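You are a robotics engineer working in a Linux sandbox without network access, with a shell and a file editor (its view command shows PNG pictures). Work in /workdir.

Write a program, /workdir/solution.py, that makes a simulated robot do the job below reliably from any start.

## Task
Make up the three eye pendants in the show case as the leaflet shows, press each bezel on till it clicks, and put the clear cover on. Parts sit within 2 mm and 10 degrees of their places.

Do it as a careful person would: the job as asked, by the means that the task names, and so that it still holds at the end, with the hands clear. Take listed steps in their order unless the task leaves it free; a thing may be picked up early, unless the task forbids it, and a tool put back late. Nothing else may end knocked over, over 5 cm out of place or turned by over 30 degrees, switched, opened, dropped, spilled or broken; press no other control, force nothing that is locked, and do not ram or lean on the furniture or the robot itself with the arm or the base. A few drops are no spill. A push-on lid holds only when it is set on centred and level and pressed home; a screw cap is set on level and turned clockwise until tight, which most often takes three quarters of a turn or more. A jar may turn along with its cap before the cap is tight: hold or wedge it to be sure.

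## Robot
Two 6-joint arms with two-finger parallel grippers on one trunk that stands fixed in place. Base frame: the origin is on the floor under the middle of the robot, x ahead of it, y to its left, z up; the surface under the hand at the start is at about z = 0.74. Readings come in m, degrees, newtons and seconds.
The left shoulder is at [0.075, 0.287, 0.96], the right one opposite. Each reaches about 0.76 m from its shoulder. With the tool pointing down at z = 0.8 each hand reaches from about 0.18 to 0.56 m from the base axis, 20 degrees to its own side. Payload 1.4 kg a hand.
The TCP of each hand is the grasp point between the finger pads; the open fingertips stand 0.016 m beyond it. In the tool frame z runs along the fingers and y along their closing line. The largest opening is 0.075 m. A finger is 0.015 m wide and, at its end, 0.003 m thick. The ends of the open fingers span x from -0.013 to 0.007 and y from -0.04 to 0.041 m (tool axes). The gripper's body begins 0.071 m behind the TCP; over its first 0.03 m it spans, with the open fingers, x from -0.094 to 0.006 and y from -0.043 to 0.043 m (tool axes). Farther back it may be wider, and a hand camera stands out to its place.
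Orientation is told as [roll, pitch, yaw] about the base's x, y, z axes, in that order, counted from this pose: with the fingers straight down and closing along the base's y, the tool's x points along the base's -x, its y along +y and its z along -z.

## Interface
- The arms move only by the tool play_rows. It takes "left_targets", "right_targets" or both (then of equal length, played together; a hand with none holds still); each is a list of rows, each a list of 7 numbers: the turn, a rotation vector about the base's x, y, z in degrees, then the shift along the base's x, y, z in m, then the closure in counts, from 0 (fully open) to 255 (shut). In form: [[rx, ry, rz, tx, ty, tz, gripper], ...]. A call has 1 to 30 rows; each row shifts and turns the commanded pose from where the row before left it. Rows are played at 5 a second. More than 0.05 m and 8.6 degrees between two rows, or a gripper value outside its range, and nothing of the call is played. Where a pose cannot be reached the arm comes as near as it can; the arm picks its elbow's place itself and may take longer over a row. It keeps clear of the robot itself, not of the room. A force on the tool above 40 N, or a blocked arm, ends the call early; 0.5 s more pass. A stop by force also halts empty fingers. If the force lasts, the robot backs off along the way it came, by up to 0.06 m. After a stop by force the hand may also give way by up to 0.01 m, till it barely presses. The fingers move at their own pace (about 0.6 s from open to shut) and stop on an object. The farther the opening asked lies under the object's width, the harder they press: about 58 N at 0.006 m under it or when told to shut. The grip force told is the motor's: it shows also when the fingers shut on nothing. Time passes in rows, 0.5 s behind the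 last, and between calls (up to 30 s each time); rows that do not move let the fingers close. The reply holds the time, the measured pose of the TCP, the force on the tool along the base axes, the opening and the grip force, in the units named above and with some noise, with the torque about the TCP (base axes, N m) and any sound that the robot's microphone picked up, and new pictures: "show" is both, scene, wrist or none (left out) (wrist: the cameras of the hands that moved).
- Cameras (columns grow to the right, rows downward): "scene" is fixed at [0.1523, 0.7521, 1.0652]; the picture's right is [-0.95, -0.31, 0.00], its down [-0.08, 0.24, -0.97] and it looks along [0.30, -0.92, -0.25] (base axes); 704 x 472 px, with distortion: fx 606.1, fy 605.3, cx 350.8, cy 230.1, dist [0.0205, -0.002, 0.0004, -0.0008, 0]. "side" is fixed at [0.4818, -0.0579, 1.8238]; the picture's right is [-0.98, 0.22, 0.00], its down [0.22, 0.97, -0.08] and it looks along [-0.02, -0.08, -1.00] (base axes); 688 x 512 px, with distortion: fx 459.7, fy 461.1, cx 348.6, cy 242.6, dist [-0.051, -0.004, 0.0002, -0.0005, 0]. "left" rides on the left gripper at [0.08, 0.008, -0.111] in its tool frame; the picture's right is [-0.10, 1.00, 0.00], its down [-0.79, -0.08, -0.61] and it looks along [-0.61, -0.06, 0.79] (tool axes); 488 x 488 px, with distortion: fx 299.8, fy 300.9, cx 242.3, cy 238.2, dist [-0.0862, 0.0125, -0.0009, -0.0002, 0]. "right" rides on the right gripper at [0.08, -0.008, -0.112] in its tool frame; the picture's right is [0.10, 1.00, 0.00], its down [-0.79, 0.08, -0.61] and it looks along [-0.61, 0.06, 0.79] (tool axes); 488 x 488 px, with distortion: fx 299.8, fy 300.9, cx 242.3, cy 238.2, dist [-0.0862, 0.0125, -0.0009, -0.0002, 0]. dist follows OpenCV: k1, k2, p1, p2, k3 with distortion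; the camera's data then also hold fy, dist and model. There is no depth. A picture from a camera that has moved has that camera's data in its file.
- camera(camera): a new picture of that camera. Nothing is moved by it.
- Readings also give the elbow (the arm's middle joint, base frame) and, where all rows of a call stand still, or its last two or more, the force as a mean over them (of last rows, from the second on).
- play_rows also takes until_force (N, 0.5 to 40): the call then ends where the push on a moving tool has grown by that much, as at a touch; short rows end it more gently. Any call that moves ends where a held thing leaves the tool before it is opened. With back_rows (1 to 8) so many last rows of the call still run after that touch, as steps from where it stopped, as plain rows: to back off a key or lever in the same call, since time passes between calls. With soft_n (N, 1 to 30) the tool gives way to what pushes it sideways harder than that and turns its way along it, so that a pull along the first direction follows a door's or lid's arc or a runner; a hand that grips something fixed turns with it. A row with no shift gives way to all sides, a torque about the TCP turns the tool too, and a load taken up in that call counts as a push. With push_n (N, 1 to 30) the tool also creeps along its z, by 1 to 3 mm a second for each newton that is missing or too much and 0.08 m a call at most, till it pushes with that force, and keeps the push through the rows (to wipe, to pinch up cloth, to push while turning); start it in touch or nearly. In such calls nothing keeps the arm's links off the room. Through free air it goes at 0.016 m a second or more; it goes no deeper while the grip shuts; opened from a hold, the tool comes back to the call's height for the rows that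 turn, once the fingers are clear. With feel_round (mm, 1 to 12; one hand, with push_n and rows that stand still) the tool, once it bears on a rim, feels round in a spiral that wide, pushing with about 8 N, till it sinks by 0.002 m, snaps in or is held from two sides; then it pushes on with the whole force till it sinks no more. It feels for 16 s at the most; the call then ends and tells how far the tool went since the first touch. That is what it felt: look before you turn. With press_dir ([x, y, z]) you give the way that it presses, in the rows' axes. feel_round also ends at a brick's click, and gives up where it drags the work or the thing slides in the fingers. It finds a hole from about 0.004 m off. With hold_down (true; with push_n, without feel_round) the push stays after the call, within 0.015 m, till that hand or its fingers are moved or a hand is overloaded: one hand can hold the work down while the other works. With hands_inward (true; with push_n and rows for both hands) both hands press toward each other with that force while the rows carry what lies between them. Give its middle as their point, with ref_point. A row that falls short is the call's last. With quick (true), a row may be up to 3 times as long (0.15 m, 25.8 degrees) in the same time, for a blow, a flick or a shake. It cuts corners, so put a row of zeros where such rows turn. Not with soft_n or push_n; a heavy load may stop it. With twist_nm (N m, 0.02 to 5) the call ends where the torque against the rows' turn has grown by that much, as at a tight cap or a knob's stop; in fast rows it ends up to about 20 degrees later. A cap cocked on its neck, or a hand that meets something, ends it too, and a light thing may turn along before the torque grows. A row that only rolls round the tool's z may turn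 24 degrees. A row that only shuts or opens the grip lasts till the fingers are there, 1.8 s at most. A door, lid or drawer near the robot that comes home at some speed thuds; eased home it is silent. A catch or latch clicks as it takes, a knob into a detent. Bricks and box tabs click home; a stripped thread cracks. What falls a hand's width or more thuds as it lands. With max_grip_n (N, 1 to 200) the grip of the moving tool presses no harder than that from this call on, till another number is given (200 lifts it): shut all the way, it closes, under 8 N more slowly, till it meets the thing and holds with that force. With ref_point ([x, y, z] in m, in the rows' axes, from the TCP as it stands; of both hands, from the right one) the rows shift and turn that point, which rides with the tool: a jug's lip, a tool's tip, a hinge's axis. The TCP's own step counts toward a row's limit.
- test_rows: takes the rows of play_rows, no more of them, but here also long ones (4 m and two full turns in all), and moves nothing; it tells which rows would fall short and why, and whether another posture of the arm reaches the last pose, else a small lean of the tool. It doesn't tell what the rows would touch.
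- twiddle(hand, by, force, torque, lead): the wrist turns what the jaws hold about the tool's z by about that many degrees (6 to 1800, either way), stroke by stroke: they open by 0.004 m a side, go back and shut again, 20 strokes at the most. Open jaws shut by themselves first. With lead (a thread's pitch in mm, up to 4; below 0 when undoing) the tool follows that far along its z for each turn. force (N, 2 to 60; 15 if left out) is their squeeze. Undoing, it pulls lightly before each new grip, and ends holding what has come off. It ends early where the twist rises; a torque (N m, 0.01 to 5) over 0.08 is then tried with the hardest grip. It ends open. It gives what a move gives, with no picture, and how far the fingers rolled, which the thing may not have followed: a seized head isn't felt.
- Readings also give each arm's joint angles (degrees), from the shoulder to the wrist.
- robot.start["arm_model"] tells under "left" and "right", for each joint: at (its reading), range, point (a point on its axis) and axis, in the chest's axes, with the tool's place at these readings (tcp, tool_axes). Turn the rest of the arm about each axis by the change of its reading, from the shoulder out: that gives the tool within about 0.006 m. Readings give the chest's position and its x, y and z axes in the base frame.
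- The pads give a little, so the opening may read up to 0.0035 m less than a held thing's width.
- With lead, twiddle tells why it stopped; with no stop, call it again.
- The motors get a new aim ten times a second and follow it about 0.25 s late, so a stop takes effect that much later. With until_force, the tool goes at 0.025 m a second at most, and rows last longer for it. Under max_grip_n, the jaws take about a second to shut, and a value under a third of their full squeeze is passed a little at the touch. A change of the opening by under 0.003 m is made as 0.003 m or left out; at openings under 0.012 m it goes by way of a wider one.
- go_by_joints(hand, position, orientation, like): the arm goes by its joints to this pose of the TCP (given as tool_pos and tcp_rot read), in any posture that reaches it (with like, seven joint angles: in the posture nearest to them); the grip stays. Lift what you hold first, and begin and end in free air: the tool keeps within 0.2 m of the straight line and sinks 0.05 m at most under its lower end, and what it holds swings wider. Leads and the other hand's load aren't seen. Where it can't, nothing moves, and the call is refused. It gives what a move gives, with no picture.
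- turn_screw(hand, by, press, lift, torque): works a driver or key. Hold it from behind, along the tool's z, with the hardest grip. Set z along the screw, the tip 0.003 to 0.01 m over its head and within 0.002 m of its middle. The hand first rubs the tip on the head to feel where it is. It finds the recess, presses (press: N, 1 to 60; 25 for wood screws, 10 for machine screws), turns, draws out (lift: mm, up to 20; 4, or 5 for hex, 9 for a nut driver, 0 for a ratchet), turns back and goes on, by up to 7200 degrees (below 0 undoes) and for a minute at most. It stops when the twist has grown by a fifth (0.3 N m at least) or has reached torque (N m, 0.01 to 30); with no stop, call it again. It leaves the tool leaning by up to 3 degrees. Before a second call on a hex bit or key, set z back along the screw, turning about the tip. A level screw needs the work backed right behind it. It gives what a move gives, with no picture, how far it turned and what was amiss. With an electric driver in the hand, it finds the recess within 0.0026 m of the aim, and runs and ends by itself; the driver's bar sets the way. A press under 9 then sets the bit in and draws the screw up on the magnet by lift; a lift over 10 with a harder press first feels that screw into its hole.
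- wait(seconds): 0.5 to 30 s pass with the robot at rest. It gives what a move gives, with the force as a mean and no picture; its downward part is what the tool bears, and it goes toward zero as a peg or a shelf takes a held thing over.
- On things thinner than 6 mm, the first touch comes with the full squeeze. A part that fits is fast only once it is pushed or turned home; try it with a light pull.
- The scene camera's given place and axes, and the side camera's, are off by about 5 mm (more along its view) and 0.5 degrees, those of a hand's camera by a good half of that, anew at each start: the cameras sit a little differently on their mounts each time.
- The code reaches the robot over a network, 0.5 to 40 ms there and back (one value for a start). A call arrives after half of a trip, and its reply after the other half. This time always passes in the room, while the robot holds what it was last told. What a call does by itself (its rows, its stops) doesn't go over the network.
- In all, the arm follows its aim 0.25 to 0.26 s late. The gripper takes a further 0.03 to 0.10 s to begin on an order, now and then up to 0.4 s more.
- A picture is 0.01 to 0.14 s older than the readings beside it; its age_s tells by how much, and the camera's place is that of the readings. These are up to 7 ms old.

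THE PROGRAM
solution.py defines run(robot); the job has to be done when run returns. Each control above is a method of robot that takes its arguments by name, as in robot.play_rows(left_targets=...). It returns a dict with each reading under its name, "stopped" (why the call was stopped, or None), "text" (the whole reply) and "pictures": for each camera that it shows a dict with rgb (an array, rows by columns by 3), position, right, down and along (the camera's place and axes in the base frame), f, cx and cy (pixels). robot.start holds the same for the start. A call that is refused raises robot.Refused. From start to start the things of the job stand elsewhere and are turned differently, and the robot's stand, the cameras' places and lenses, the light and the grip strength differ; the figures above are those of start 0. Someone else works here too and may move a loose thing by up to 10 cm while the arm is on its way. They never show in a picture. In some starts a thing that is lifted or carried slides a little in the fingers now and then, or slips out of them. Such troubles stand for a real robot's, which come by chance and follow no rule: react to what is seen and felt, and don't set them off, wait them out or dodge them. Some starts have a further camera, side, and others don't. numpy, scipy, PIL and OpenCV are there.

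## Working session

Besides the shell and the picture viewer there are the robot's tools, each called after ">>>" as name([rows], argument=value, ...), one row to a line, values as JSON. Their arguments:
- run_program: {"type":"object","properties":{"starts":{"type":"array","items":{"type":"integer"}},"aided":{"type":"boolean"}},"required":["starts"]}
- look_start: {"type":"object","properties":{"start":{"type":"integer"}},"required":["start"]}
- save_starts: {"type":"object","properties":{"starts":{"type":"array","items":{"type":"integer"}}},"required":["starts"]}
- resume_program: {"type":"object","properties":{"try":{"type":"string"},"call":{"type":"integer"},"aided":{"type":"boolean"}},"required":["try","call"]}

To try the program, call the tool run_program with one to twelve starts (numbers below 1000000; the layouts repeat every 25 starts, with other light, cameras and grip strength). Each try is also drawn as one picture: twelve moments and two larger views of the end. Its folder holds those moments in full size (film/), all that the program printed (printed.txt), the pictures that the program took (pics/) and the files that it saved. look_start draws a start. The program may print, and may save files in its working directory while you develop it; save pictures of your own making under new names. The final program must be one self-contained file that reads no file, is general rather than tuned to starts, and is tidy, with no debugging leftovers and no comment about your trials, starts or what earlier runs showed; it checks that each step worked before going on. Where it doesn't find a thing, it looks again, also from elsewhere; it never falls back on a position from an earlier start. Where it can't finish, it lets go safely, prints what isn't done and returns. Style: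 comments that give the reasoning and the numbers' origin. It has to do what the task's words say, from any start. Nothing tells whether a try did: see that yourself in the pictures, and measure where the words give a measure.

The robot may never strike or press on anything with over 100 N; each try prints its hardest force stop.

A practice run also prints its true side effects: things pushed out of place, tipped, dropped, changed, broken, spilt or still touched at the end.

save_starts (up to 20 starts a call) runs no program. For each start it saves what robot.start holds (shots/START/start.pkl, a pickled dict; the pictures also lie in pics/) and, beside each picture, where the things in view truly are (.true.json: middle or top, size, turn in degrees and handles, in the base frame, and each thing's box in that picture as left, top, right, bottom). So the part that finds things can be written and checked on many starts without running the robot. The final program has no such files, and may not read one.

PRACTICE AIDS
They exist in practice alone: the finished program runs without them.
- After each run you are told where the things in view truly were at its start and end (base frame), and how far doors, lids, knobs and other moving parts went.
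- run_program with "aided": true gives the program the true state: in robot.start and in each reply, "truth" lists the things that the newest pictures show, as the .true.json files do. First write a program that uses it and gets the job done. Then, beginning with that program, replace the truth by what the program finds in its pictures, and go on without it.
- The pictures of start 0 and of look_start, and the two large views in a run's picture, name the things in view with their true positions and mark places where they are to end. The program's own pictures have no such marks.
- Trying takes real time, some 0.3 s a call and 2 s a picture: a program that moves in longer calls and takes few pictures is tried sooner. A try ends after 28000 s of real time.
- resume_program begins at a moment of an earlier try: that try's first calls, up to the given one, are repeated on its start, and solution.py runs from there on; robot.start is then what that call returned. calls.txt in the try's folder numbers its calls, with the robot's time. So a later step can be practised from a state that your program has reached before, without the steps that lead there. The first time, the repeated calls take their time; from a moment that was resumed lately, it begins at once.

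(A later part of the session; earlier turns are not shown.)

```bash
cd /workdir && cat src/e_parts.py
```

```text
# ---------------------------------------------------------------- the parts

# Profiles as circles (radius, height), measured in close pictures. The cover's is that of its knob.
DOME = [(18.75 * np.sin(a), 18.75 * np.cos(a) - 7.65) for a in np.linspace(53.1, 0, 10) * DEG]
BODY = {"back": np.array([(19.4, 0), (19.7, 4.7), (17.5, 7.6), (17, 9)]) * MM,
        "eye": np.array([(14.5, 0.5), *DOME]) * MM,
        "bezel": np.array([(20.2, 0), (20.4, 7.9), (19.3, 9.4)]) * MM,
        "cover": np.array([(7.7, 42), (7.7, 50.5), (6.8, 51.5)]) * MM}
PUPIL = np.array([(5.2, 10.9)]) * MM
HOLE = np.array([(14.4, 9.1), (18.7, 0)]) * MM
COLLAR = np.array([(17.8, 8.5)]) * MM
# A back's lug is a ring of round wire.
LUG = np.array([0, 24, 0]) * MM
LUG_WIRE = np.array([(3.1 + 1.3 * np.cos(a), 1.8 + 1.3 * np.sin(a)) for a in np.linspace(-90, 90, 7) * DEG]) * MM
COVER_HALF, COVER_TOP = np.array([91, 37]) * MM, 34 * MM
# Height of each kind's underside when it is in its place in the case.
HOME = {"back": PAD_TOP, "eye": 32.8 * MM, "bezel": 31.5 * MM, "cover": 18 * MM}
# What the shut jaws read on each kind.
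WIDTH = {"back": 37.7 * MM, "eye": 28.9 * MM, "bezel": 39.7 * MM, "cover": 15.6 * MM}
# Weights of red, green and blue for something that rises from a thing of this kind to the table.
OFF_DARK, OFF_GOLD, OFF_SILVER, OFF_CLEAR = np.array(
    [(0.33, 0.33, 0.33), (-0.4, 0, 0.5), (-1.6, 0, 1.1), (4, -3, 0)])
# The same from a back to the red pad.
ONTO_RED = {"gold": (0.3, -1, 0), "silver": (0.3, -1, 0), "black": (1, 0, 0)}
ROUND = np.linspace(0, 2 * np.pi, 48, endpoint=False)


class Part:
    """A back, an eye, a bezel or the cover.

    Its frame is in the middle of its underside; a back's lug is at +y, the cover is long along x.
    """

    def __init__(self, kind, colour, seat=(0, 0)):
        self.kind, self.colour = kind, colour
        self.name = "cover" if kind == "cover" else f"{colour} {kind}"
        self.radius, self.height = BODY[kind].max(0)
        self.waist = self.height - 4 * MM       # the height at which its outline is centred in a picture
        self.off = {"gold": OFF_GOLD, "silver": OFF_SILVER}.get(colour, OFF_DARK)
        self.home = frame(origin=(*seat[:2], HOME[kind]))       # in the case's frame
        # The fingertips rest on the table beside a part, but on top of the cover.
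        self.grip_height = COVER_TOP if kind == "cover" else 0
        # The open jaws come down on an arc, so a tall knob needs more room than a flat part.
        self.opening = 2 * self.radius + (26 if kind == "cover" else 14) * MM
        self.pose = None            # in the base frame, while it is loose and its place is known
        self.perched = False        # it lies on or against something, not flat on the table
        self.vague = False          # it was seen at too flat an angle to tell how it is turned
        self.seated = False

    @property
    def grip_point(self):
        return carry(self.pose, self.grip_height * Z)

    def shape(self, margin=0):
        """Points whose hull holds the part; for the cover, its knob."""
        return np.vstack([level(ROUND[::2]) * (radius + margin) + height * Z
                          for radius, height in BODY[self.kind][[0, 1, -2, -1]]])

    def round_edges(self, eye):
        """Edges for Fit. A silver wall mirrors the table, so there only the top's outline counts."""
        silver = self.colour == "silver"
        lines = [(BODY[self.kind][int(silver):], ROUND, 1, self.off)]
        if self.kind == "bezel":
            lines.append((HOLE[:1] if silver else HOLE, ROUND[::2], -1, -self.off))
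        if self.kind == "back" and silver:      # lest the collar's near edge be taken for the outline
            lines.append((COLLAR, heading(eye) + np.linspace(-50, 50, 16) * DEG, 1, np.zeros(3)))
        if self.kind == "eye":
            lines.append((PUPIL, ROUND[::2], 1, OFF_DARK))
        parts = [(*outline(circles, at, eye, side), np.tile(colour, (len(at), 1)))
                 for circles, at, side, colour in lines]
        return [np.vstack(column) for column in zip(*parts)]

    def plain_edges(self, eye):
        """Edges for any background. Against the case a silver wall's foot shows, too."""
        points, lines, _ = self.round_edges(eye)
        if self.colour == "silver":
            foot = outline(BODY[self.kind], heading(eye) + np.linspace(-70, 70, 20) * DEG, eye, 1)
            points, lines = np.vstack([points, foot[0]]), np.vstack([lines, foot[1]])
        return points, lines, 0 * points

    def lug_edges(self, eye, colour=None):
        """A point that the back itself hides gets no weight."""
        points, lines = outline(LUG_WIRE, np.linspace(-15, 195, 16) * DEG, eye - LUG, 1)
        points = points + LUG
        rays = (eye - points) / (eye - points)[:, 2:]
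        shown = np.all([norm((points + rays * (height - points[:, 2:]))[:, :2], axis=1) > radius + 1.5 * MM
                        for radius, height in BODY["back"][1:]], axis=0)
        return points, lines, np.outer(shown + 1e-6, colour or self.off)

    def top_edges(self, eye):
        """The edges that show while it lies in the case: an eye's pupil, else the outline and a bezel's face."""
        if self.kind == "eye":
            return *outline(PUPIL, ROUND, eye, 1), np.tile(OFF_DARK, (len(ROUND), 1))
        points, lines, colours = self.round_edges(eye)
        if self.kind == "bezel":
            points[len(ROUND):] = level(ROUND[::2]) * HOLE[0, 0] + HOLE[0, 1] * Z
        return points, lines, colours * (self.kind == "cover")


def wall_edges(eye):
    """Each sheet of the cover tints what lies behind it green: so its top's rim and its walls' feet show."""
    points, lines, out = box_sides(COVER_HALF, (45, 18))
    facing = ((eye - points) * out).sum(1) > 0
    foot = points - np.outer(~facing, 2 * MM * np.ones(3)) * out
    shown = facing | (np.abs(foot[:, :2]) < COVER_HALF - 6 * MM).any(1)
    signs = np.r_[np.ones(len(points)), np.where(facing, 1, -1)[shown]]
    return np.vstack([points + COVER_TOP * Z, foot[shown]]), np.vstack([lines, lines[shown]]), np.outer(signs, OFF_CLEAR)


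def square(half, step):
    steps = np.arange(-round(half / step), round(half / step) + 1) * step
    return np.array([(x, y, 0) for x in steps for y in steps])


def search(view, edges, poses, shifts=np.zeros((1, 3))):
    """Of these poses and shifts (their own axes), the one at which the edges show best; and how well, up to 1."""
    best, camera = (-2, None), inv(view.pose)
    for pose in poses:
        seen = camera @ pose
        points, lines, colours = edges(inv(seen)[:3, 3])
        points = points + shifts[:, None]
        pixels = view.pixels(carry(seen, points))
        along = view.pixels(carry(seen, points + 1e-4 * lines)) - pixels
        normals = along[..., ::-1] * [-1, 1] / (norm(along, axis=-1)[..., None] + 1e-12)
        change = view.sample(pixels + 1.2 * normals) - view.sample(pixels - 1.2 * normals)
        rise = np.where(colours.any(-1), (change * colours).sum(-1), 0.5 * norm(change, axis=-1))
        scores = (np.tanh(rise / 0.15) * view.shows(pixels)).mean(1)
        if scores.max() > best[0]:
            best = scores.max(), pose @ frame(origin=shifts[scores.argmax()])
    return best[::-1]


def in_depth(view, pose, depths):
    """Shifts (the pose's axes) by these depths along the line of sight, each with small ones across it."""
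    ray = -(inv(pose) @ view.pose)[:3, 3]
    across = np.cross(ray, Z)
    axes = np.array([across, np.cross(across, ray), ray])
    return (square(1.6 * MM, 0.8 * MM)[:, None] + np.outer(depths, Z)).reshape(-1, 3) @ (axes / norm(axes, axis=1)[:, None])


def turned(pose, half, step):
    return pose @ frame(turn(Z, np.arange(-half, half + step / 2, step)))


def tilt_of(pose):
    return np.arccos(np.clip(pose[2, 2], -1, 1))


def upright(pose):
    return frame(turn(Z, heading(pose[:3, 0])), pose[:3, 3])


def steep(view, pose):
    """Whether the view looks down on this pose enough to tell a lug's heading within some 3 degrees."""
    ray = pose[:3, 3] - view.pose[:3, 3]
    return -ray[2] > 0.9 * norm(ray[:2])


def along_sight(view, pose, height, above=0):
    """The pose moved to this height, so that its point that far above the origin stays on its pixel."""
    ray = pose[:3, 3] + above * Z - view.pose[:3, 3]
    return frame(origin=ray * (height - pose[2, 3]) / min(ray[2], -0.02)) @ pose


def across_sight(view, pose, seen, above):
    """The pose as seen, but as far from the camera as the given pose: a touch tells that better than apparent size."""
    ray = carry(seen, above * Z) - view.pose[:3, 3]
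    return frame(origin=ray * ((carry(pose, above * Z) - carry(seen, above * Z)) @ ray) / (ray @ ray)) @ seen


# ---------------------------------------------------------------- finding the parts

# Seen from above (radii): the middle of a part, the band that has its colour, and a band beside it.
BANDS = {"back": ((0, 9), (13, 18), (25, 30)), "bezel": ((0, 8), (15, 19), (25, 30)),
         "eye": ((0, 3), (7, 12), (20, 25)), "cover": ((0, 3), (3, 6), (12, 17))}


def band_mean(image, band, step):
    size = int(band[1] * MM / step) + 1
    radius = norm(np.indices((2 * size + 1,) * 2) - size, axis=0) * step / MM
    kernel = np.float32((radius >= band[0]) & (radius <= band[1]))
    return cv2.filter2D(image, -1, kernel / kernel.sum())


def over_case(rig, pose):
    return (np.abs(carry(inv(rig.case), pose[:3, 3])[:2]) < BASE_HALF).all()


def colour_of(view, part):
    """Where the picture has the part's colour. On the case, all that is grey is silver."""
    if part.colour != "silver":
        return view.has[part.colour]
    top = box_corners(BASE_HALF - 4 * MM, BASE_TOP, BASE_TOP)
    return view.has["silver"] | view.has["grey"] & view.covered([carry(inv(view.pose) @ view.rig.case, top)], 0)


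def sightings(view, part):
    """Where the view shows something like the part: (score up to 1, pose) for each place."""
    step, middle = 2 * MM, part.waist
    plane = frame(origin=(*view.pose[:2, 3], TABLE + middle))
    pixels = view.from_above(plane, (360, 360), step)
    seated = view.covered([carry(inv(view.pose) @ view.rig.case, shape) for shape in view.rig.contents], 0)
    colour = view.share(pixels, colour_of(view, part) & ~seated)
    inside, top, beside = [band_mean(colour, band, step) for band in BANDS[part.kind]]
    if part.colour == "silver":
        # The table is grey, too, in a silver bezel's hole, but darker than the silver.
        bright = [band_mean(view.sample(pixels)[..., 0], band, step) for band in BANDS[part.kind][:2]]
        inside *= np.clip((bright[0] / np.maximum(bright[1], 0.01) - 0.8) / 0.15, 0, 1)
    match = top - beside - 0.5 * (inside if part.kind in ("eye", "bezel") else 1 - inside)
    table = band_mean(view.share(pixels, view.has["table"]), (26, 46), step)
    for _ in range(4):
        row, column = np.unravel_index(match.argmax(), match.shape)
        strength = match[row, column]
        if strength < 0.25:
            return
        match[max(row - 10, 0):row + 11, max(column - 10, 0):column + 11] = 0
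        pose, edges = plane @ frame(origin=((row - 180) * step, (column - 180) * step, -middle)), part.round_edges
        on_case = along_sight(view, pose, TABLE + RING_TOP, middle)
        if over_case(view.rig, on_case) and part.kind != "cover":
            pose, edges = on_case, part.plain_edges
        elif table[row, column] < 0.15:
            continue        # a picture on a leaflet has no table round it
        pose, _ = search(view, edges, [pose], square(6 * MM, MM))
        fit = Fit(view, edges, pose, spread(DEG, 1e-3, 3 * MM, 2 * MM), (2, 1.5, 1.5))
        # An iris fades toward its rim, so it matches less well than an even colour.
        score, pose = min(1, strength / (0.5 if part.kind == "eye" else 0.9)) * fit.share, upright(fit.pose)
        if part.kind == "cover":
            pose, walls = search(view, wall_edges, turned(pose, 90 * DEG, 2 * DEG))
            score *= min(1, walls / 0.3)
        yield score * (0.8 if over_case(view.rig, pose) else 1) * min(1, 0.25 / norm(fit.seen[:3, 3])) ** 0.25, pose


def fit_perched(view, part, pose):
    """Fit a part that may lie tilted and raised."""
    tilts = [small((*tilt[:2], 0, 0, 0, 0)) for tilt in square(30 * DEG, 10 * DEG) if norm(tilt) < 35 * DEG]
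    pivot = frame(origin=2.5 * MM * Z)
    poses = [along_sight(view, upright(pose), pose[2, 3] + up, 5 * MM) @ pivot @ tilt @ inv(pivot)
             for up in (0, 10 * MM) for tilt in tilts]
    edges = part.round_edges if part.kind == "eye" else part.plain_edges
    pose, _ = search(view, edges, poses, square(5 * MM, MM))
    return Fit(view, edges, pose, spread(8 * DEG, 1e-3, 4 * MM, 7 * MM), (3, 2, 1.5, 1.5))


def table_round(view, part, pose):
    """The share of a narrow band round the part that shows bare table."""
    seen = inv(view.pose) @ pose
    points, _ = outline(BODY[part.kind], ROUND, inv(seen)[:3, 3], 1)
    pixels = view.pixels(carry(seen, points + level(ROUND) * np.array([3, 5])[:, None, None] * MM))
    return view.share(pixels, view.has["table"] & ~view.has["silver"]).sum() / max(view.shows(pixels).sum(), 1)


def fit_walls(view, cover, pose, half):
    """Fit the whole cover, whose knob is known from this pose, and its heading to within half."""
    def edges(eye):
        return [np.vstack(pair) for pair in zip(cover.round_edges(eye), wall_edges(eye))]

    ray = carry(pose, cover.height * Z) - view.pose[:3, 3]
    shifts = square(MM, MM)[:, None] + np.outer(np.arange(-4, 5, 2) * MM, ray @ pose[:3, :3] / norm(ray))
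    pose, _ = search(view, wall_edges, turned(pose, half, 0.7 * DEG), shifts.reshape(-1, 3))
    return Fit(view, edges, pose, spread(1.5 * DEG, 2 * DEG, 3 * MM, 3 * MM), (3, 2, 1.5))


def fit_part(view, part, pose, shifts, half=0, depth=0):
    """Fit a part that lies as in this pose but for one of these shifts, a turn of up to half and this depth.

    The fit's lug tells how clearly a back's lug shows.
    """
    edges = part.plain_edges if part.kind != "eye" and part.perched else part.round_edges
    pose, _ = search(view, edges, [pose], shifts)
    if depth and part.kind != "cover":      # a knob is too small for that
        pose, _ = search(view, edges, [pose], in_depth(view, pose, np.linspace(-depth, depth, 9)))
    fit = Fit(view, edges, pose, spread(4 * DEG if part.perched else DEG, 1e-3, 3 * MM, 3 * MM), (2.5, 1.5, 1.5))
    if part.kind == "cover" and half:
        fit = fit_walls(view, part, frame(pose[:3, :3], fit.pose[:3, 3] + (fit.pose - pose)[:3, 2] * part.height), half)
    fit.lug = 1
    if part.kind == "back":
        pose, fit.lug = search(view, part.lug_edges, turned(fit.pose, half or 8 * DEG, DEG))
        if fit.lug > 0.4 and steep(view, pose) or half == np.pi:
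            fit.pose = pose
    return fit


def examine(view, part, pose):
    """Take the part's pose, and whether it is perched, from a close view. False if it is something else."""
    part.perched = over_case(view.rig, pose)
    fit = fit_part(view, part, pose, square(4 * MM, MM), np.pi if part.kind == "back" else 8 * DEG, 8 * MM)
    if part.kind == "eye" or part.perched and part.kind != "cover":
        free = fit_perched(view, part, pose)
        leaning = tilt_of(free.pose) > 10 * DEG and free.share > fit.share
        dbg("   perch", tilt_of(free.pose) / DEG, (free.pose[2, 3] - TABLE) * 1e3, free.share, fit.share, table_round(view, part, free.pose))  #DBG
        if part.perched or leaning or table_round(view, part, free.pose) < 0.65:
            part.perched, fit.pose, fit.share = True, free.pose, free.share
    part.pose, part.vague = fit.pose, part.kind == "back" and not (fit.lug > 0.4 and steep(view, fit.pose))
    dbg("   examine", part.name, fit.share, fit.lug, part.pose[:3, 3] * 1e3, heading(part.pose[:3, 0]) / DEG, part=part.name, pose=part.pose, stage="examine")  #DBG
    if part.kind == "eye":
        pupil = carry(inv(view.pose) @ part.pose, level(ROUND) * 2.5 * MM + PUPIL[0, 1] * Z)
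        if np.median(view.sample(view.pixels(pupil)[None])[..., 1]) > 0.25:
            return False
    return fit.share > (0.4 if part.perched or part.kind == "cover" else 0.55) and (fit.lug > 0.25 or part.perched)


# ---------------------------------------------------------------- checking a part in the case

# These lie between the offsets that parts show when they are home and when caught on their seat's rim.
# A bezel that lies a little off centres itself on the dome when it is pressed.
AT_HOME = {"back": 1.9 * MM, "eye": 1.8 * MM, "bezel": 6 * MM, "cover": 3.5 * MM}


def overhang(view, part, home):
    """How far a back is seen to reach over its ring on one side, or None if it is not there."""
    seen = inv(view.pose) @ home

    def hues(points):
        colours = view.sample(view.pixels(carry(seen, points)))
        return colours / (colours.sum(-1, keepdims=True) + 0.3)

    # Gold differs little from brass, so the three colours are taken from this very picture.
    steps = np.arange(-4, 7, 0.25) * MM
    rays = hues(outline(BODY[part.kind], ROUND, inv(seen)[:3, 3], 1)[0] + level(ROUND) * steps[:, None, None])
    ring, pad = hues(np.array([level(ROUND) * radius + (height - part.home[2, 3]) * Z
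                               for radius, height in ((23 * MM, RING_TOP), (27.5 * MM, PAD_TOP))]))
    known = np.array([np.median(some.reshape(-1, 3), 0) for some in (rays[steps < -1.5 * MM], ring, pad)])
    if norm(known[0] - known[2]) < 0.13:
        return None
    own = norm(rays[..., None, :] - known, axis=-1).argmin(-1) == 0
    # The median over 60 degrees takes off the lug.
    beyond = ndimage.median_filter(own[steps >= -MM].sum(0) * 0.25 * MM, 9, mode="wrap")
    beyond = ndimage.uniform_filter1d(beyond, 5, mode="wrap")
    way = home[:3, :3] @ (beyond @ level(ROUND))
    return way / (norm(way) + 1e-9) * (beyond.max() - np.median(beyond))


def floor_shift(view, part, home):
    """How far the floor of a silver back is seen from its place, or None if it is not there.

    Its wall mirrors the brass ring, but the floor shows as an even disc with a sharp rim.
    """
    step, size = 0.35 * MM, 181
    image = view.sample(view.from_above(home @ frame(origin=7.5 * MM * Z), (size, size), step))
    slopes = np.gradient(cv2.GaussianBlur(np.log(np.maximum(image, 0) + 0.15), None, 1), axis=(0, 1))
    edge = np.float32(np.tanh(norm(slopes, axis=(0, 3)) / 0.03))
    shifts = (np.indices((size, size)) - size // 2) * step
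    match = (band_mean(edge, (14, 16), step) - band_mean(edge, (9, 13), step)) * (norm(shifts, axis=0) < 12 * MM)
    row, column = np.unravel_index(match.argmax(), match.shape)
    red, green, _ = image[row, column]
    return home[:3, :2] @ shifts[:, row, column] if match.max() > 0.15 and green > 0.6 * red else None


def askew(part, looks):
    """Whether a back's lug shows better beside its ring's gap than in it."""
    def edges(eye):
        return part.lug_edges(eye, ONTO_RED[part.colour])

    inside, anywhere = [max(search(view, edges, turned(case @ part.home, half * DEG, DEG), square(0.7 * MM, 0.7 * MM))[1]
                            for view, case in looks) for half in (7, 35)]
    dbg("   lug", inside, anywhere)  #DBG
    return anywhere > max(inside + 0.04, 0.4)


def top_shift(view, part, home):
    """How far the part's top is seen from its place, or None if it is not there."""
    pose, _ = search(view, part.top_edges, [home], square(10 * MM, 0.7 * MM))
    fit = Fit(view, part.top_edges, pose, spread(1e-3, 1e-3, 3 * MM, 0.01 * MM), (2, 1.5))
    dbg("   top", fit.share)  #DBG
    return (fit.pose - home)[:3, 3] if fit.share > 0.3 else None


def off_home(part, looks):
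    """How badly the part lies in the case (1 is the limit for one that is home) and its offset (base axes).

    looks are two (view, pose of the case) from different sides: in one alone, a part that lies too high
    and too near would seem to be in place. The offset is None if the part is not there at all.
    """
    measure = top_shift if part.kind != "back" else floor_shift if part.colour == "silver" else overhang
    system, shifts = [], []
    for view, case in looks:
        home = case @ part.home
        shift = measure(view, part, home)
        if shift is None:
            return np.inf, None
        ray = carry(home, part.height * Z) - view.pose[:3, 3]
        system.append(np.c_[np.eye(2), -ray[:2] / ray[2]])
        shifts.append(shift[:2])
    off = np.linalg.lstsq(np.vstack([*system, 0.1 * Z]), np.r_[np.ravel(shifts), 0], rcond=None)[0]
    size = norm(shifts, axis=1).mean() if part.kind == "back" else norm(off[:2]) + max(off[2], 0)
    turned_away = part.kind == "back" and askew(part, looks)
    dbg("   off", size * 1e3, int(turned_away), off * 1e3, np.ravel(shifts) * 1e3, np.array(system)[..., 2].ravel())  #DBG
    return max(size / AT_HOME[part.kind], 2 * turned_away), off * [1, 1, 0]
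```

```bash
cd /workdir && cat src/f_plan.py
```

```text
# ---------------------------------------------------------------- planning a move

YAWS, LEANS = np.arange(0, 360, 10) * DEG, np.arange(5, 56, 5) * DEG
# Places where a part may be put down between two moves: both arms reach the middle ones.
SPOTS = np.array([(x, y, TABLE) for x in np.arange(0.30, 0.57, 0.0375) for y in np.arange(-0.44, 0.45, 0.04)])


def grip_pose(yaw, lean, point):
    """Tool pose with the fingertips level with this point, and the pads' middles just above it."""
    axes = hand_axes(yaw, lean)
    ahead = 4.3 * MM * np.maximum(np.cos(2 * np.asarray(lean)), 0)[..., None] * level(yaw)
    return frame(axes, point - ahead - axes @ TIP)


def postures(rig, arm, poses):
    """Joint readings for a stack of tool poses, and which of them the arm can take."""
    exact = solve_joints(arm.side, poses)
    q = exact - rig.error(arm, arm.q)
    camera, wrist = [poses[..., 0, :3] @ point + poses[..., 0, 3] for point in ([0.09, 0, -0.111], -LINKS[5])]
    least, greatest = span(poses)
    # The limits for the camera, the wrist and the elbow are where test_rows finds the trunk too near.
    return q, (in_range(q) & (exact[..., 2] > LOWEST[2]) & (least > arm.lane[0]) & (greatest < arm.lane[1])
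               & (camera > 0.198) & (wrist > 0.205) & (q[..., 2] < 156 * DEG))


def wall_foot(view):
    """How clearly the view shows the foot of a wall on the right, and its y.

    It is a dark line with the bluer table on the robot's side.
    """
    step, size, middle = 2 * MM, 200, -0.57
    pixels = view.from_above(frame(origin=(0.45, middle, TABLE)), (size, size), step)
    colour, shown = np.log(np.maximum(view.sample(pixels), 0.01)), view.shows(pixels)
    light, blueness, shown = colour.mean(-1), colour[..., 2] - colour[..., 0], shown[:, :-12] & shown[:, 12:]
    line = np.minimum(light[:, :-12], light[:, 12:]) - light[:, 6:-6] + blueness[:, 12:] - blueness[:, :-12]
    line = np.ma.median(np.ma.masked_where(~shown, line), 0).filled(0) * (shown.sum(0) > 30)
    return line.max(), middle + (line.argmax() + 6 - size // 2) * step


def view_posture(rig, arm, point, swing=0, lean=0, clearance=0.08):
    """A posture that shows the point clear of the fingers, from close by and about this swing and lean."""
    swings, leans, distances = [grid.ravel() for grid in np.meshgrid(
        np.arange(-60, 61, 10) * DEG, np.arange(-15, 51, 5) * DEG, np.arange(0.16, 0.5, 0.02))]
    axes = hand_axes(heading(point - SHOULDER * [1, arm.side, 1]) + swings, leans)
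    # 16 degrees off the tool's z is half way between the fingertips and the picture's edge.
    in_tool = rig.mount(arm)[:3, 3] + np.outer(distances, turn(Y, -16 * DEG) @ Z)
    poses = frame(axes, point - np.einsum("nij,nj->ni", axes, in_tool))
    able = postures(rig, arm, poses)[1] & (poses[:, 2, 3] > TABLE + TIP[2] + clearance)
    cost = ((swings - swing) / (20 * DEG)) ** 2 + ((leans - lean) / (10 * DEG)) ** 2 + 40 * distances
    if not able.any():
        raise Trouble(f"the {arm.name} camera cannot get a look there")
    return np.clip(rig.joints(arm, poses[np.argmin(np.where(able, cost, np.inf))]), LOWEST, HIGHEST)


class Planner:
    """Chooses grips by what the arms reach and what stands on the table."""
    STEP, SHAPE, PLANE = 3 * MM, (280, 520), frame(origin=(0.5, 0, TABLE + 3 * MM))

    def __init__(self, rig, arms, parts):
        self.rig, self.arms, self.parts = rig, arms, parts
        self.bare = np.zeros(self.SHAPE, bool)      # where bare table has been seen
        self.failures = []                          # (arm, point, yaw, lean) of grips that went wrong
        self.heights = self.clutter = None

    def cells(self, points):
        at = np.round((points[..., :2] - self.PLANE[:2, 3]) / self.STEP).astype(int) + np.array(self.SHAPE) // 2
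        return np.clip(at, 0, np.array(self.SHAPE) - 1)

    def patch(self, points):
        """The cells under the hull of these points."""
        hull = cv2.convexHull(np.int32(self.cells(points)[:, ::-1]))
        return cv2.fillConvexPoly(np.zeros(self.SHAPE, np.uint8), hull, 1) > 0

    def see(self, view, round_part=None):
        """Add the bare table that a view shows. Round the given part it overrules earlier views."""
        pixels = view.from_above(self.PLANE, self.SHAPE, self.STEP)
        if round_part:
            self.bare &= ~(self.patch(round_part.pose[:3, 3] + 0.06 * level(ROUND)) & view.shows(pixels))
        self.bare |= view.share(pixels, view.has["table"]) > 0.6

    def draw(self, handled):
        """Map the heights of everything but the handled part and what lies beneath it in its seat."""
        self.clutter = cv2.morphologyEx(np.uint8(~self.bare), cv2.MORPH_OPEN, np.ones((2, 2))) > 0
        margin, case = 3 * MM, self.rig.case
        things = [carry(case, box_corners(BASE_HALF + margin, 0, BASE_TOP - MM)),
                  carry(case, box_corners(PAD_HALF + margin, 0, PAD_TOP))]
        for part in self.parts:
            pose = case @ part.home if part.seated else part.pose
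            if pose is None or part.seated and (part.home[0, 3] == handled.home[0, 3] or handled.kind == "cover"):
                continue
            if part is handled:
                self.clutter &= ~self.patch(carry(pose, part.shape(6 * MM)))
                if part.kind == "back":
                    self.clutter &= ~self.patch(carry(pose, LUG + 9 * MM * level(ROUND)))
                if part.kind == "cover":
                    self.clutter &= ~self.patch(carry(pose, box_corners(COVER_HALF, 0, 0)))
                continue
            things.append(carry(pose, part.shape(margin)))
            if part.kind == "cover":
                things.append(carry(pose, box_corners(COVER_HALF + 2 * margin, 0, COVER_TOP)))
        # What is not known is at least as high as the drying board.
        self.heights = self.clutter * 8 * MM
        for points in things:
            self.heights = np.maximum(self.heights, self.patch(points) * (points[:, 2].max() - TABLE))

    def costs(self, arm, points, opening):
        """For each point, yaw and lean, the cost of setting the fingertips there; infinite if it can't be."""
        yaws, leans = np.meshgrid(YAWS, LEANS, indexing="ij")
        points = np.reshape(points, (-1, 1, 1, 3))
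        poses = grip_pose(yaws, leans, points)
        q, able = postures(self.rig, arm, poses)
        elbow, pitch, tilt, roll = np.moveaxis(q[..., 2:], -1, 0) / DEG
        # A stretched elbow and a leaning hand are less exact; the limits leave room to correct.
        cost = ((np.maximum(0, 65 - elbow) / 20) ** 2 + (np.maximum(0, 42 - elbow) / 5) ** 2
                + (leans / (30 * DEG)) ** 2 + (roll / 80) ** 2 + (tilt / 30) ** 2)
        able &= (np.abs(roll) < 100) & (pitch < 76)
        outline = hand_outline(opening)
        hand = np.einsum("nij,pj->npi", poses[able][:, :3, :3], outline) + poses[able][:, None, :3, 3]
        rows, columns = np.moveaxis(self.cells(hand), -1, 0)
        above = hand[..., 2] - TABLE - 0.04 * norm(outline - TIP * [1, 0, 1], axis=1) * (outline[:, 2] < 0.01)
        depth = np.maximum(self.heights[rows, columns] - above - 0.1 * MM, 0) / MM
        fingers = outline[:, 0] < 0.01
        # A fingertip that lands on something does no harm and is noticed; the camera must touch nothing.
        # Unknown things may be as high as the clay horns, 40 mm.
        cost[able] += (np.minimum(3 * depth.max(1), 9) + 4 * (depth > 0).sum(1) ** 0.5
                       + np.where(depth[:, ~fingers].any(1), np.inf, 0)
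                       + 3 * (self.clutter[rows, columns] & (above < 0.045))[:, ~fingers].any(1))
        for other, point, yaw, lean in self.failures:
            if other is arm:
                near = norm(points[..., :2] - point[:2], axis=-1) < 0.025
                cost += 6 * near * np.exp(-(wrap(yaws - yaw) / (30 * DEG)) ** 2 - ((leans - lean) / (20 * DEG)) ** 2)
        return np.where(able, cost, np.inf)

    def touch(self, part, point, opening, busy, own=0):
        """The best (arm, yaw, lean) to touch a part in the case. Changing from the busy arm costs a little."""
        self.draw(part)
        costs = np.array([self.costs(arm, point, opening)[0] + own + 0.7 * (arm is not busy) for arm in self.arms])
        arm, yaw, lean = np.unravel_index(costs.argmin(), costs.shape)
        if not np.isfinite(costs.min()):
            raise Trouble(f"no arm reaches the {part.name} in the case")
        return self.arms[arm], YAWS[yaw], LEANS[lean]

    def grip_costs(self, part, facing):
        """What the part itself adds, for each yaw and lean, while its x has this heading."""
        cost = np.zeros((len(YAWS), len(LEANS)))
        if part.kind == "back":         # a finger must not meet the lug
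            cost[np.abs(np.sin(YAWS - facing)) < np.sin(42 * DEG)] = np.inf
        if part.kind == "eye":          # a finger that leans much gets less of the low rim
            cost += np.maximum(0, LEANS / DEG - 30) / 5
        return cost

    def room(self, part):
        """For each spot and heading of the part, whether the table is free there."""
        footprint = (square(0.1, 0.01) * (*(COVER_HALF + 0.012) / 0.1, 0) if part.kind == "cover"
                     else np.vstack([level(ROUND) * radius for radius in (0.008, 0.018, 0.028, 0.038)]))
        rows, columns = np.moveaxis(self.cells(SPOTS[:, None, None] + footprint @ turn(Z, YAWS).mT), -1, 0)
        return ~self.heights[rows, columns].any(-1) & (SPOTS[:, 1:2] > self.arms[1].lane[0] + 0.1)

    def move(self, part, seat):
        """The next move that takes the part toward this seat, or just to a free spot if seat is None.

        It gives (arm, yaw at the pick, lean, yaw at the end, spot or None for the seat), or None if no
        hand can take the part. The hand keeps its lean, so that the part stays level, and turns about
        the upright. Where one move doesn't do, the first leaves the part where a second will.
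        """
        self.draw(part)
        count, opening, facing = len(YAWS), part.opening, heading(part.pose[:3, 0])
        ahead = (np.arange(count)[:, None] + np.arange(count)) % count      # [turn, yaw] -> yaw after it
        own = self.grip_costs(part, facing)
        if part.perched:        # close along the line that it is tilted about
            own += (30 * (level(YAWS + np.pi / 2) @ part.pose[:3, 2]) ** 2 * 4)[:, None]
        height = max(part.grip_point[2] + 2 * MM, TABLE) if part.perched else TABLE + part.grip_height
        picks = [self.costs(arm, (*part.grip_point[:2], height), opening)[0] + own for arm in self.arms]
        turns, total = np.zeros(count), np.full(1, np.inf)
        if seat is not None:
            period = {"back": 2 * np.pi, "cover": np.pi}.get(part.kind, 10 * DEG)
            turns[np.abs(wrap(YAWS - heading(seat[:3, 0]) + facing, period)) > 5.01 * DEG] = np.inf
            ends = [self.costs(arm, carry(seat, part.grip_height * Z), opening - 4 * MM)[0] for arm in self.arms]
            if part.kind == "cover":        # a camera that skims the cover's top cannot tell its heading
                ends = [end + np.maximum(0, LEANS / DEG - 30) / 2 for end in ends]
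            total = np.array([pick + end[ahead] + turns[:, None, None] for pick, end in zip(picks, ends)])
            if part.perched or part.vague:
                total[:] = np.inf
        best = total.min()
        if best > 7:
            room = np.roll(self.room(part), -round(facing / YAWS[1]), 1)      # [spot, turn]
            spots, room = SPOTS[room.any(1)], room[room.any(1)]
            stops = [self.costs(arm, spots + part.grip_height * Z, opening) for arm in self.arms]
            later = np.zeros(room.shape)
            if seat is not None:
                for first in range(count):
                    rest = np.nonzero(np.isfinite(np.roll(turns, -first)))[0]
                    end = [end[ahead[rest]].min(0) + self.grip_costs(part, facing + YAWS[first]) for end in ends]
                    later[:, first] = np.min([(stop + e).min((1, 2)) for stop, e in zip(stops, end)], 0)
            # Where no second move would do, a third may; it has most choice from the table's middle.
            later = np.minimum(later, 40 + 30 * norm(spots[:, :2] - (0.4, 0), axis=1)[:, None])
            later += np.where(room, 3 + 3 * norm(spots - part.pose[:3, 3], axis=1)[:, None], np.inf)
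            staged = np.array([np.float32(pick) + np.float32(stop)[:, ahead] + np.float32(later)[..., None, None]
                               for pick, stop in zip(picks, stops)])
            if staged.size and staged.min() < best:
                arm, spot, change, yaw, lean = np.unravel_index(staged.argmin(), staged.shape)
                dbg("   plan", best, "staged", staged.min(), "pick", picks[arm][yaw, lean], "later", later[spot, change])  #DBG
                return self.arms[arm], YAWS[yaw], LEANS[lean], YAWS[ahead[change, yaw]], spots[spot]
        if not np.isfinite(best):
            return None
        arm, change, yaw, lean = np.unravel_index(total.argmin(), total.shape)
        dbg("   plan", best, "pick", picks[arm][yaw, lean])  #DBG
        return self.arms[arm], YAWS[yaw], LEANS[lean], YAWS[ahead[change, yaw]], None

    def refuge(self, arm, part, lean, facing):
        """The best (yaw, lean, spot) to put down a part held at this lean. facing is its heading for a yaw of 0."""
        self.draw(part)
        room = np.roll(self.room(part), -round(facing / YAWS[1]), 1)
        costs = (self.costs(arm, SPOTS + part.grip_height * Z, part.opening) + ((LEANS - lean) / (2 * DEG)) ** 2
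                 + np.where(room, 10 * norm(SPOTS - self.rig.tool(arm)[:3, 3], axis=1)[:, None], np.inf)[..., None])
        if not np.isfinite(costs.min()):
            raise Trouble(f"there is no free spot for the {part.name}")
        spot, yaw, lean = np.unravel_index(costs.argmin(), costs.shape)
        return YAWS[yaw], LEANS[lean], SPOTS[spot]

    def stretch(self, part):
        """For a part beyond every grip: (arm, tool pose, pull) to draw it nearer with the shut fingers.

        Rolled on its side the hand can lean much farther before its camera meets the table.
        """
        self.draw(part)
        arm = min(self.arms, key=lambda arm: norm(part.pose[:3, 3] - SHOULDER * [1, arm.side, 1]))
        out = heading(part.pose[:3, 3] - SHOULDER * [1, arm.side, 1])
        pulls = -0.075 * level(out + np.array([0, 20, -20, 40, -40]) * DEG)
        track = part.shape(4 * MM) + part.pose[:3, 3]
        pull = min(pulls, key=lambda pull: (self.heights[self.patch(np.vstack([track, track + pull]))] > 0).sum() // 20)
        swings, leans, rolls = [grid.ravel() * DEG for grid in np.meshgrid(
            np.arange(-20, 21, 10), np.arange(20, 66, 2.5), np.arange(-90, 91, 15))]
        axes = hand_axes(out + swings, leans) @ turn(Z, rolls)
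        top = part.pose[:3, 3] + (COVER_TOP if part.kind == "cover" else 6 * MM) * Z
        # On a bezel or an eye the tips hook in a little beyond the middle; on the cover they stay short of the knob.
        poses = frame(axes, top + level(out) * (-0.02 if part.kind == "cover" else 3 * MM) - axes @ (TIP[2] * Z))
        outline = np.vstack([hand_outline(0), box_corners((0.05, 0.043), -0.101, -0.071) - 0.044 * X])
        outline = outline[outline[:, 2] < -0.015]
        clearance = np.inf
        for share in (0, 0.5, 1):
            hand = np.einsum("nij,pj->npi", axes, outline) + poses[:, None, :3, 3] + share * pull
            rows, columns = np.moveaxis(self.cells(hand), -1, 0)
            clearance = np.minimum(clearance, (hand[..., 2] - TABLE - self.heights[rows, columns]).min(1))
        q, able = postures(self.rig, arm, poses)
        merit = np.minimum(clearance, 0.02) / MM + np.minimum(q[:, 2] / DEG, 45) - np.abs(rolls) / DEG / 30
        merit[~able | (clearance < 3 * MM)] = -np.inf
        if not np.isfinite(merit.max()):
            raise Trouble(f"the {part.name} is out of reach")
        dbg("   stretch", *(np.array([swings, leans, rolls])[:, merit.argmax()] / DEG), clearance[merit.argmax()] * 1e3, q[merit.argmax()] / DEG)  #DBG
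        return arm, poses[merit.argmax()], pull
```

```bash
cd /workdir && sed -n 1,310p src/g_job.py
```

```text
# ---------------------------------------------------------------- the job

# The leaflet: with the rings' gaps away from the reader, from left to right.
LEAFLET = {"back": ("gold", "silver", "black"), "eye": ("green", "blue", "orange"),
           "bezel": ("gold", "silver", "black")}
# Height of a held part's underside when it, or the fingers beside it, come to rest over its place.
LANDING = {"back": RING_TOP, "eye": 34.5 * MM, "bezel": 33 * MM, "cover": PAD_TOP}
# How far off a part may land: well within what was seen to slip into place once it is let go.
LEEWAY = {"back": 1.3 * MM, "eye": 1.0 * MM, "bezel": 1.8 * MM, "cover": 1.5 * MM}
# Postures (bearing, reach, height, lean, swing) from which one hand camera sees its half of the table.
# The last two look sideways along the table's near edge.
SWEEP = [(2, 0.30, 0.97, 0, 0), (2, 0.46, 0.96, 12, 0), (2, 0.54, 0.94, 28, 0), (26, 0.54, 0.94, 28, 0),
         (30, 0.46, 0.96, 12, 0), (34, 0.31, 0.97, -8, 0), (20, 0.28, 0.94, 0, 70), (20, 0.28, 0.94, 0, -100)]


def lifted(pose, height):
    return frame(origin=height * Z) @ pose


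class Job:
    def __init__(self, robot):
        self.robot = robot
        self.arms = [Arm(robot, name) for name in ("left", "right")]
        self.rig = Rig(robot, self.arms)
        self.parts = [Part(kind, colour, seat) for kind, colours in LEAFLET.items()
                      for colour, seat in zip(colours, SEATS)] + [Part("cover", "gold")]
        self.planner = Planner(self.rig, self.arms, self.parts)
        self.arm = self.arms[0]     # the arm at work; the other is parked
        self.in_hand = None         # the part in its jaws
        self.held = None            # that part's pose in the tool's frame
        self.trying = None          # (arm, point, yaw, lean) of the grip under way
        self.refuted = []           # (part, place) where a close look did not bear a sighting out
        self.sweeps = 0
        self.case_known = False
        self.clicked = set()        # the bezels that have snapped on

    # -------- looking

    def use(self, arm):
        if self.arm is not arm:
            self.arm.park()
        self.arm = arm

    def look(self):
        view = View(self.rig, self.arm, self.robot.camera(camera=self.arm.name)["pictures"][self.arm.name])
        dbg(rig=self.rig.state.copy(), contents=list(self.rig.contents))  #DBG
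        self.planner.see(view)
        return view

    def look_at(self, point, **options):
        self.arm.travel(view_posture(self.rig, self.arm, point, **options))
        return self.look()

    def nearest_arm(self, point):
        """The arm for a look at this point; the busy one, unless the other is much nearer."""
        return min(self.arms, key=lambda arm: max(0.5, norm((point - SHOULDER * [1, arm.side, 1])[:2]))
                   - 0.03 * (arm is self.arm))

    def sweep(self):
        """Pictures of the whole table, each time from somewhere else."""
        turn_by, views = (0, 14, 7)[self.sweeps % 3], []
        self.sweeps += 1
        for arm in sorted(self.arms, key=lambda arm: arm is not self.arm):
            self.use(arm)
            arm.grip(WIDEST)
            for bearing, reach, height, lean, swing in SWEEP:
                arm.travel(arm.posture((bearing + turn_by) * DEG, reach, height, lean * DEG, swing * DEG))
                views.append(self.look())
        return views

    def find_case(self, views=None):
        for _ in range(3):
            found = spot_case(views or self.sweep())
            if found:
                self.rig.put_case(found[1].pose)
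                learn_case(*found)
                self.case_known = True
                return
            views = None
        raise Lost("the show case is nowhere to be seen")

    def see_case(self, point=(0, 0, PAD_TOP), **options):
        """A close view of this point of the case, and the case's pose as that view has it."""
        for retry in range(4):
            if not self.case_known:
                self.find_case()
            place = carry(self.rig.case, point)
            view = self.look_at(place, **options)
            fit = follow_case(view)
            if fit and norm(carry(self.rig.case, point) - place) < 0.025:
                return view, view.pose @ fit.seen
            if not fit:
                self.case_known = bool(follow_case(self.look_at(place, clearance=0.17)))
                options["clearance"] = 0.1 + 0.02 * retry
        raise Trouble("the show case does not show clearly")

    def survey(self):
        """Learn the arms' errors from their fingertips and from the case, and find the parts."""
        for arm in self.arms:
            arm.park()
        views = self.sweep()
        for arm in self.arms:
            find_fingertips(self.rig, arm, [view for view in views if view.arm is arm])
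        self.find_case(views)
        for arm in (self.arm, *(arm for arm in self.arms if arm is not self.arm)):
            self.use(arm)
            # The first look is from high up, as the arm may be centimetres off till then.
            self.see_case(clearance=0.14)
            for swing in (-50 * DEG, 50 * DEG):
                self.see_case(swing=swing, lean=20 * DEG)
            self.see_case()
        # Where no wall shows, there is room at least as far as the right camera sees the table.
        clear, wall = max(wall_foot(view) for view in views if view.arm.side < 0)
        self.arms[1].lane[0] = (wall if clear > 0.3 else -0.6) + 0.012
        dbg(" wall", clear, wall)  #DBG
        # The first map was drawn with the errors still in it.
        self.planner.bare[:] = False
        for view in views:
            self.planner.see(view)
        self.identify(views)
        return True

    def identify(self, views):
        """Give each loose part its best sighting. One that falls on a better one of another part counts less."""
        loose = [part for part in self.parts if not part.seated]
        found = sorted(([score, part, pose] for view in views for part in loose for score, pose in sightings(view, part)
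                        if not any(other is part and norm((pose[:3, 3] - place)[:2]) < 0.025
                                   for other, place in self.refuted)), key=lambda entry: entry[0])
        for part in loose:
            part.pose, part.perched = None, False
        while found and found[-1][0] > 0.22:
            score, part, part.pose = found.pop()
            dbg(" found", part.name, score, part.pose[:3, 3] * 1e3)  #DBG
            found = sorted(([score * (0.6 if norm((pose - part.pose)[:2, 3]) < 0.025 else 1), other, pose]
                            for score, other, pose in found if other is not part), key=lambda entry: entry[0])

    def locate(self, part):
        """Take a close look at a loose part. If it is not where it was, look round for it."""
        for _ in range(4):
            if part.pose is None:
                self.identify(self.sweep())
                self.refuted = self.refuted[-3:]
            elif self.look_closely(part):
                return
        raise Lost(f"the {part.name} is nowhere to be seen")

    def look_closely(self, part):
        """True if the part is where it was thought to be. Else its pose is where it showed instead, or None."""
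        place, before = part.grip_point, part.pose
        self.use(self.nearest_arm(place))
        self.arm.grip(WIDEST)
        for swing in (0, 45 * DEG, -45 * DEG):
            view = self.look_at(place, swing=swing)
            seen = sorted(sightings(view, part), key=lambda entry: -entry[0])[:2]
            if any(score > 0.2 and examine(view, part, pose) for score, pose in seen):
                self.planner.see(view, part)
                return norm((part.grip_point - place)[:2]) < 0.05
            if swing and not seen:
                break
        self.refuted.append((part, before[:3, 3]))
        part.pose, part.perched = None, False
        return False

    # -------- handling

    def miss(self, goal, points, q=None):
        """How far these points of the tool are from where they are in the goal pose (base axes)."""
        return carry(self.rig.tool(self.arm, q), points) - carry(goal, points)

    def aim(self, goal, leeway, points=TIP[None], gap=9 * MM):
        """Stop where the shoulder joint alone will bring the tool down on the goal; gives the height left.

        Friction scatters the end of each move by 1 to 2 mm, so it is repeated till it comes out well:
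        with the wrist alone where that will do, as each joint that moves adds to the scatter.
        """
        arm = self.arm
        q = self.rig.joints(arm, goal)
        q[1] -= gap / arm.lever(q)
        arm.follow(np.linspace(arm.q, q, 5)[1:])
        how = "first"  #DBG
        for retry in range(7):
            height = self.miss(goal, points)[:, 2].mean()
            down = arm.q + np.eye(6)[1] * height / arm.lever(arm.q)
            off = self.miss(goal, points, down)
            dbg("    aim", retry, off[:, :2].ravel() * 1e3, height * 1e3, how)  #DBG
            if norm(off[:, :2], axis=1).max() < leeway * (1 + 0.1 * retry) or retry == 6:
                return height
            twist = twist_of(self.rig.tool(arm, down) @ inv(goal))[2]
            effect = jacobian(arm.side, down, points.mean(0))[2:, [1, 3, 4, 5]]
            shoulder, *wrist = np.linalg.lstsq(effect, -np.r_[twist, off.mean(0)], rcond=None)[0]
            if np.abs(wrist).max() < 1.2 * DEG and -4 * MM < height + shoulder * arm.lever(q) - gap < 7 * MM:
                # So small a turn would be lost in the friction, unless the joints take a run at it.
                near = arm.q + np.r_[0, 0, 0, wrist]
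                arm.follow([near + share * np.array([0, 0, 0, -1.2, 1, 1]) * DEG for share in (1, 0.5, 0)], learn=0.35)
                how = "wrist"  #DBG
            else:
                arm.follow([arm.raised(q, 0.012), arm.raised(q, 0.006), q], learn=0.35)
                how = "all"  #DBG

    def track(self, part, reach, landed=False):
        """Look again at a part below the hand, or between the fingers that have landed beside it."""
        view, pose = self.look(), part.pose if part.perched else upright(part.pose)
        above = self.arm.tip_height() - part.grip_point[2]
        if landed and abs(above) < 8 * MM:
            pose = along_sight(view, pose, pose[2, 3] + above, part.waist)
        fit = fit_part(view, part, pose, square(reach, 1.2 * MM), depth=10 * MM)
        dbg("   track", fit.share, fit.lug, (fit.pose - part.pose)[:3, 3] * 1e3, part=part.name, pose=fit.pose, stage="track")  #DBG
        if fit.share < (0.35 if part.perched else 0.5):
            raise Trouble(f"the {part.name} is not where it was")
        part.pose = fit.pose
        return view

    def straddle(self, part, yaw, lean):
        """Bring the open fingers down on either side of the part.

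        Only a picture taken down there tells truly where the part is between them.
        """
        arm = self.arm
        arm.grip(part.opening)
        arm.travel(self.rig.joints(arm, lifted(grip_pose(yaw, lean, part.grip_point), 0.04)))
        self.track(part, 0.02)
        for retry in range(4):
            if retry:
                arm.rise(0.018)
            gap = self.aim(grip_pose(yaw, lean, part.grip_point), 2 * MM, gap=14 * MM)
            if part.perched:
                arm.sink(gap)
            else:
                arm.land(gap)
            view = self.track(part, 0.009, not part.perched)
            if not part.perched and arm.tip_height() - part.grip_point[2] > 2.5 * MM:
                arm.land(7 * MM)        # a shoulder joint that sticks can pass for a touch
                view = self.track(part, 0.009, True)
            above = arm.tip_height() - part.grip_point[2]
            if not part.perched and abs(above) > 4.5 * MM and not retry:
                continue
            if not part.perched and abs(above) <= 4.5 * MM:
                # Fingertips and part stand on the same surface, which tells the part's distance.
                part.pose = along_sight(view, part.pose, part.pose[2, 3] + above, part.waist)
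            off = turn(Z, -yaw) @ self.miss(grip_pose(yaw, lean, part.grip_point), TIP)
            dbg("   straddle", off * 1e3, above * 1e3, (arm.tip_height() - TABLE) * 1e3, arm.force)  #DBG
            if above > (4 if part.perched else 4.5) * MM and retry:
                raise Trouble(f"a finger has landed on something beside the {part.name}")
            part.perched |= above < -4.5 * MM
            if abs(off[0]) < (2.5 if part.kind == "eye" else 3.5) * MM and abs(off[1]) < 4 * MM and -6 * MM < off[2] < 4 * MM:
                return
        raise Trouble(f"the fingers do not come down round the {part.name}")

    def holds(self, part):
        """Whether the jaws are shut on this part. A tilted one may be caught short of its full width."""
        short = WIDTH[part.kind] - self.arm.opening
        return self.arm.closure == 255 and -1.5 * MM < short < (5.5 if part.perched else 1.5) * MM

    def pick(self, part, yaw, lean):
        arm, rig = self.arm, self.rig
        self.trying = arm, part.grip_point, yaw, lean
        self.straddle(part, yaw, lean)
        held = inv(rig.tool(arm)) @ part.pose
        if not part.perched:
            rig.touch(arm, TABLE + part.grip_height)
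        arm.grip(0, 40 if part.kind == "cover" else 25)
        dbg("   gripped", arm.opening * 1e3, arm.squeeze)  #DBG
        if not self.holds(part):
            raise Trouble(f"the jaws shut to {arm.opening / MM:.0f} mm, which is not the {part.name}")
        held[:3, 3] -= carry(held, part.waist * Z)[1] * Y       # the jaws centre it
        self.in_hand, self.held = part, held
        arm.rise(0.04)
        if not part.perched:
            view, pose = self.look(), rig.tool(arm) @ held
            shifts = np.outer(np.arange(-2, 2.1, 0.5) * MM, pose[:3, :3].T @ level(yaw))
            fit = fit_part(view, part, pose, shifts, half=(8 if part.kind == "cover" else 15) * DEG)
            if part.kind != "cover":
                fit.pose = across_sight(view, pose, fit.pose, part.waist)
            dbg("   in hand", fit.share, fit.lug, twist_of(inv(pose) @ fit.pose) * np.repeat([1 / DEG, 1e3], 3), arm.opening * 1e3, part=part.name, pose=fit.pose, stage="held")  #DBG
            if fit.share < 0.3:
                raise Trouble(f"the {part.name} does not lie level in the jaws")
            if fit.share > 0.5:
                self.held = inv(rig.tool(arm)) @ fit.pose
        if not self.holds(part):
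            raise Trouble(f"the {part.name} has slipped")

    def holding_pose(self, yaw, lean, point):
        """The tool pose that has the held part's underside at this point."""
        axes = hand_axes(yaw, lean)
        return frame(axes, point - axes @ self.held[:3, 3])

    def carry_to(self, part, goal):
        """Travel there with the part in hand, or with empty fingers if it is None."""
        self.arm.travel(self.rig.joints(self.arm, goal), TABLE + 0.075 + (part.grip_height if part else 0))
        if part and not self.holds(part):
            raise Trouble(f"the {part.name} has slipped")

    def let_go(self, part):
        part.pose, self.in_hand = upright(self.rig.tool(self.arm) @ self.held), None
        self.arm.grip(2 * part.radius + 10 * MM)
        try:
            self.arm.rise(0.03)
        except Trouble:     # a part that drops as the jaws open is reported as a stop
            self.arm.rise(0.03)

    def put_down(self, part, yaw, lean, spot):
        self.trying = self.arm, spot, yaw, lean
        goal = self.holding_pose(yaw, lean, spot)
        self.carry_to(part, lifted(goal, 0.03))
        self.arm.land(self.aim(goal, 5 * MM, gap=14 * MM))
        self.let_go(part)
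        part.pose[2, 3], part.perched = TABLE, False

    def seat_pose(self, part, yaw, lean, case):
        """The tool pose, of about this yaw, that has the held part over its place in the case."""
```

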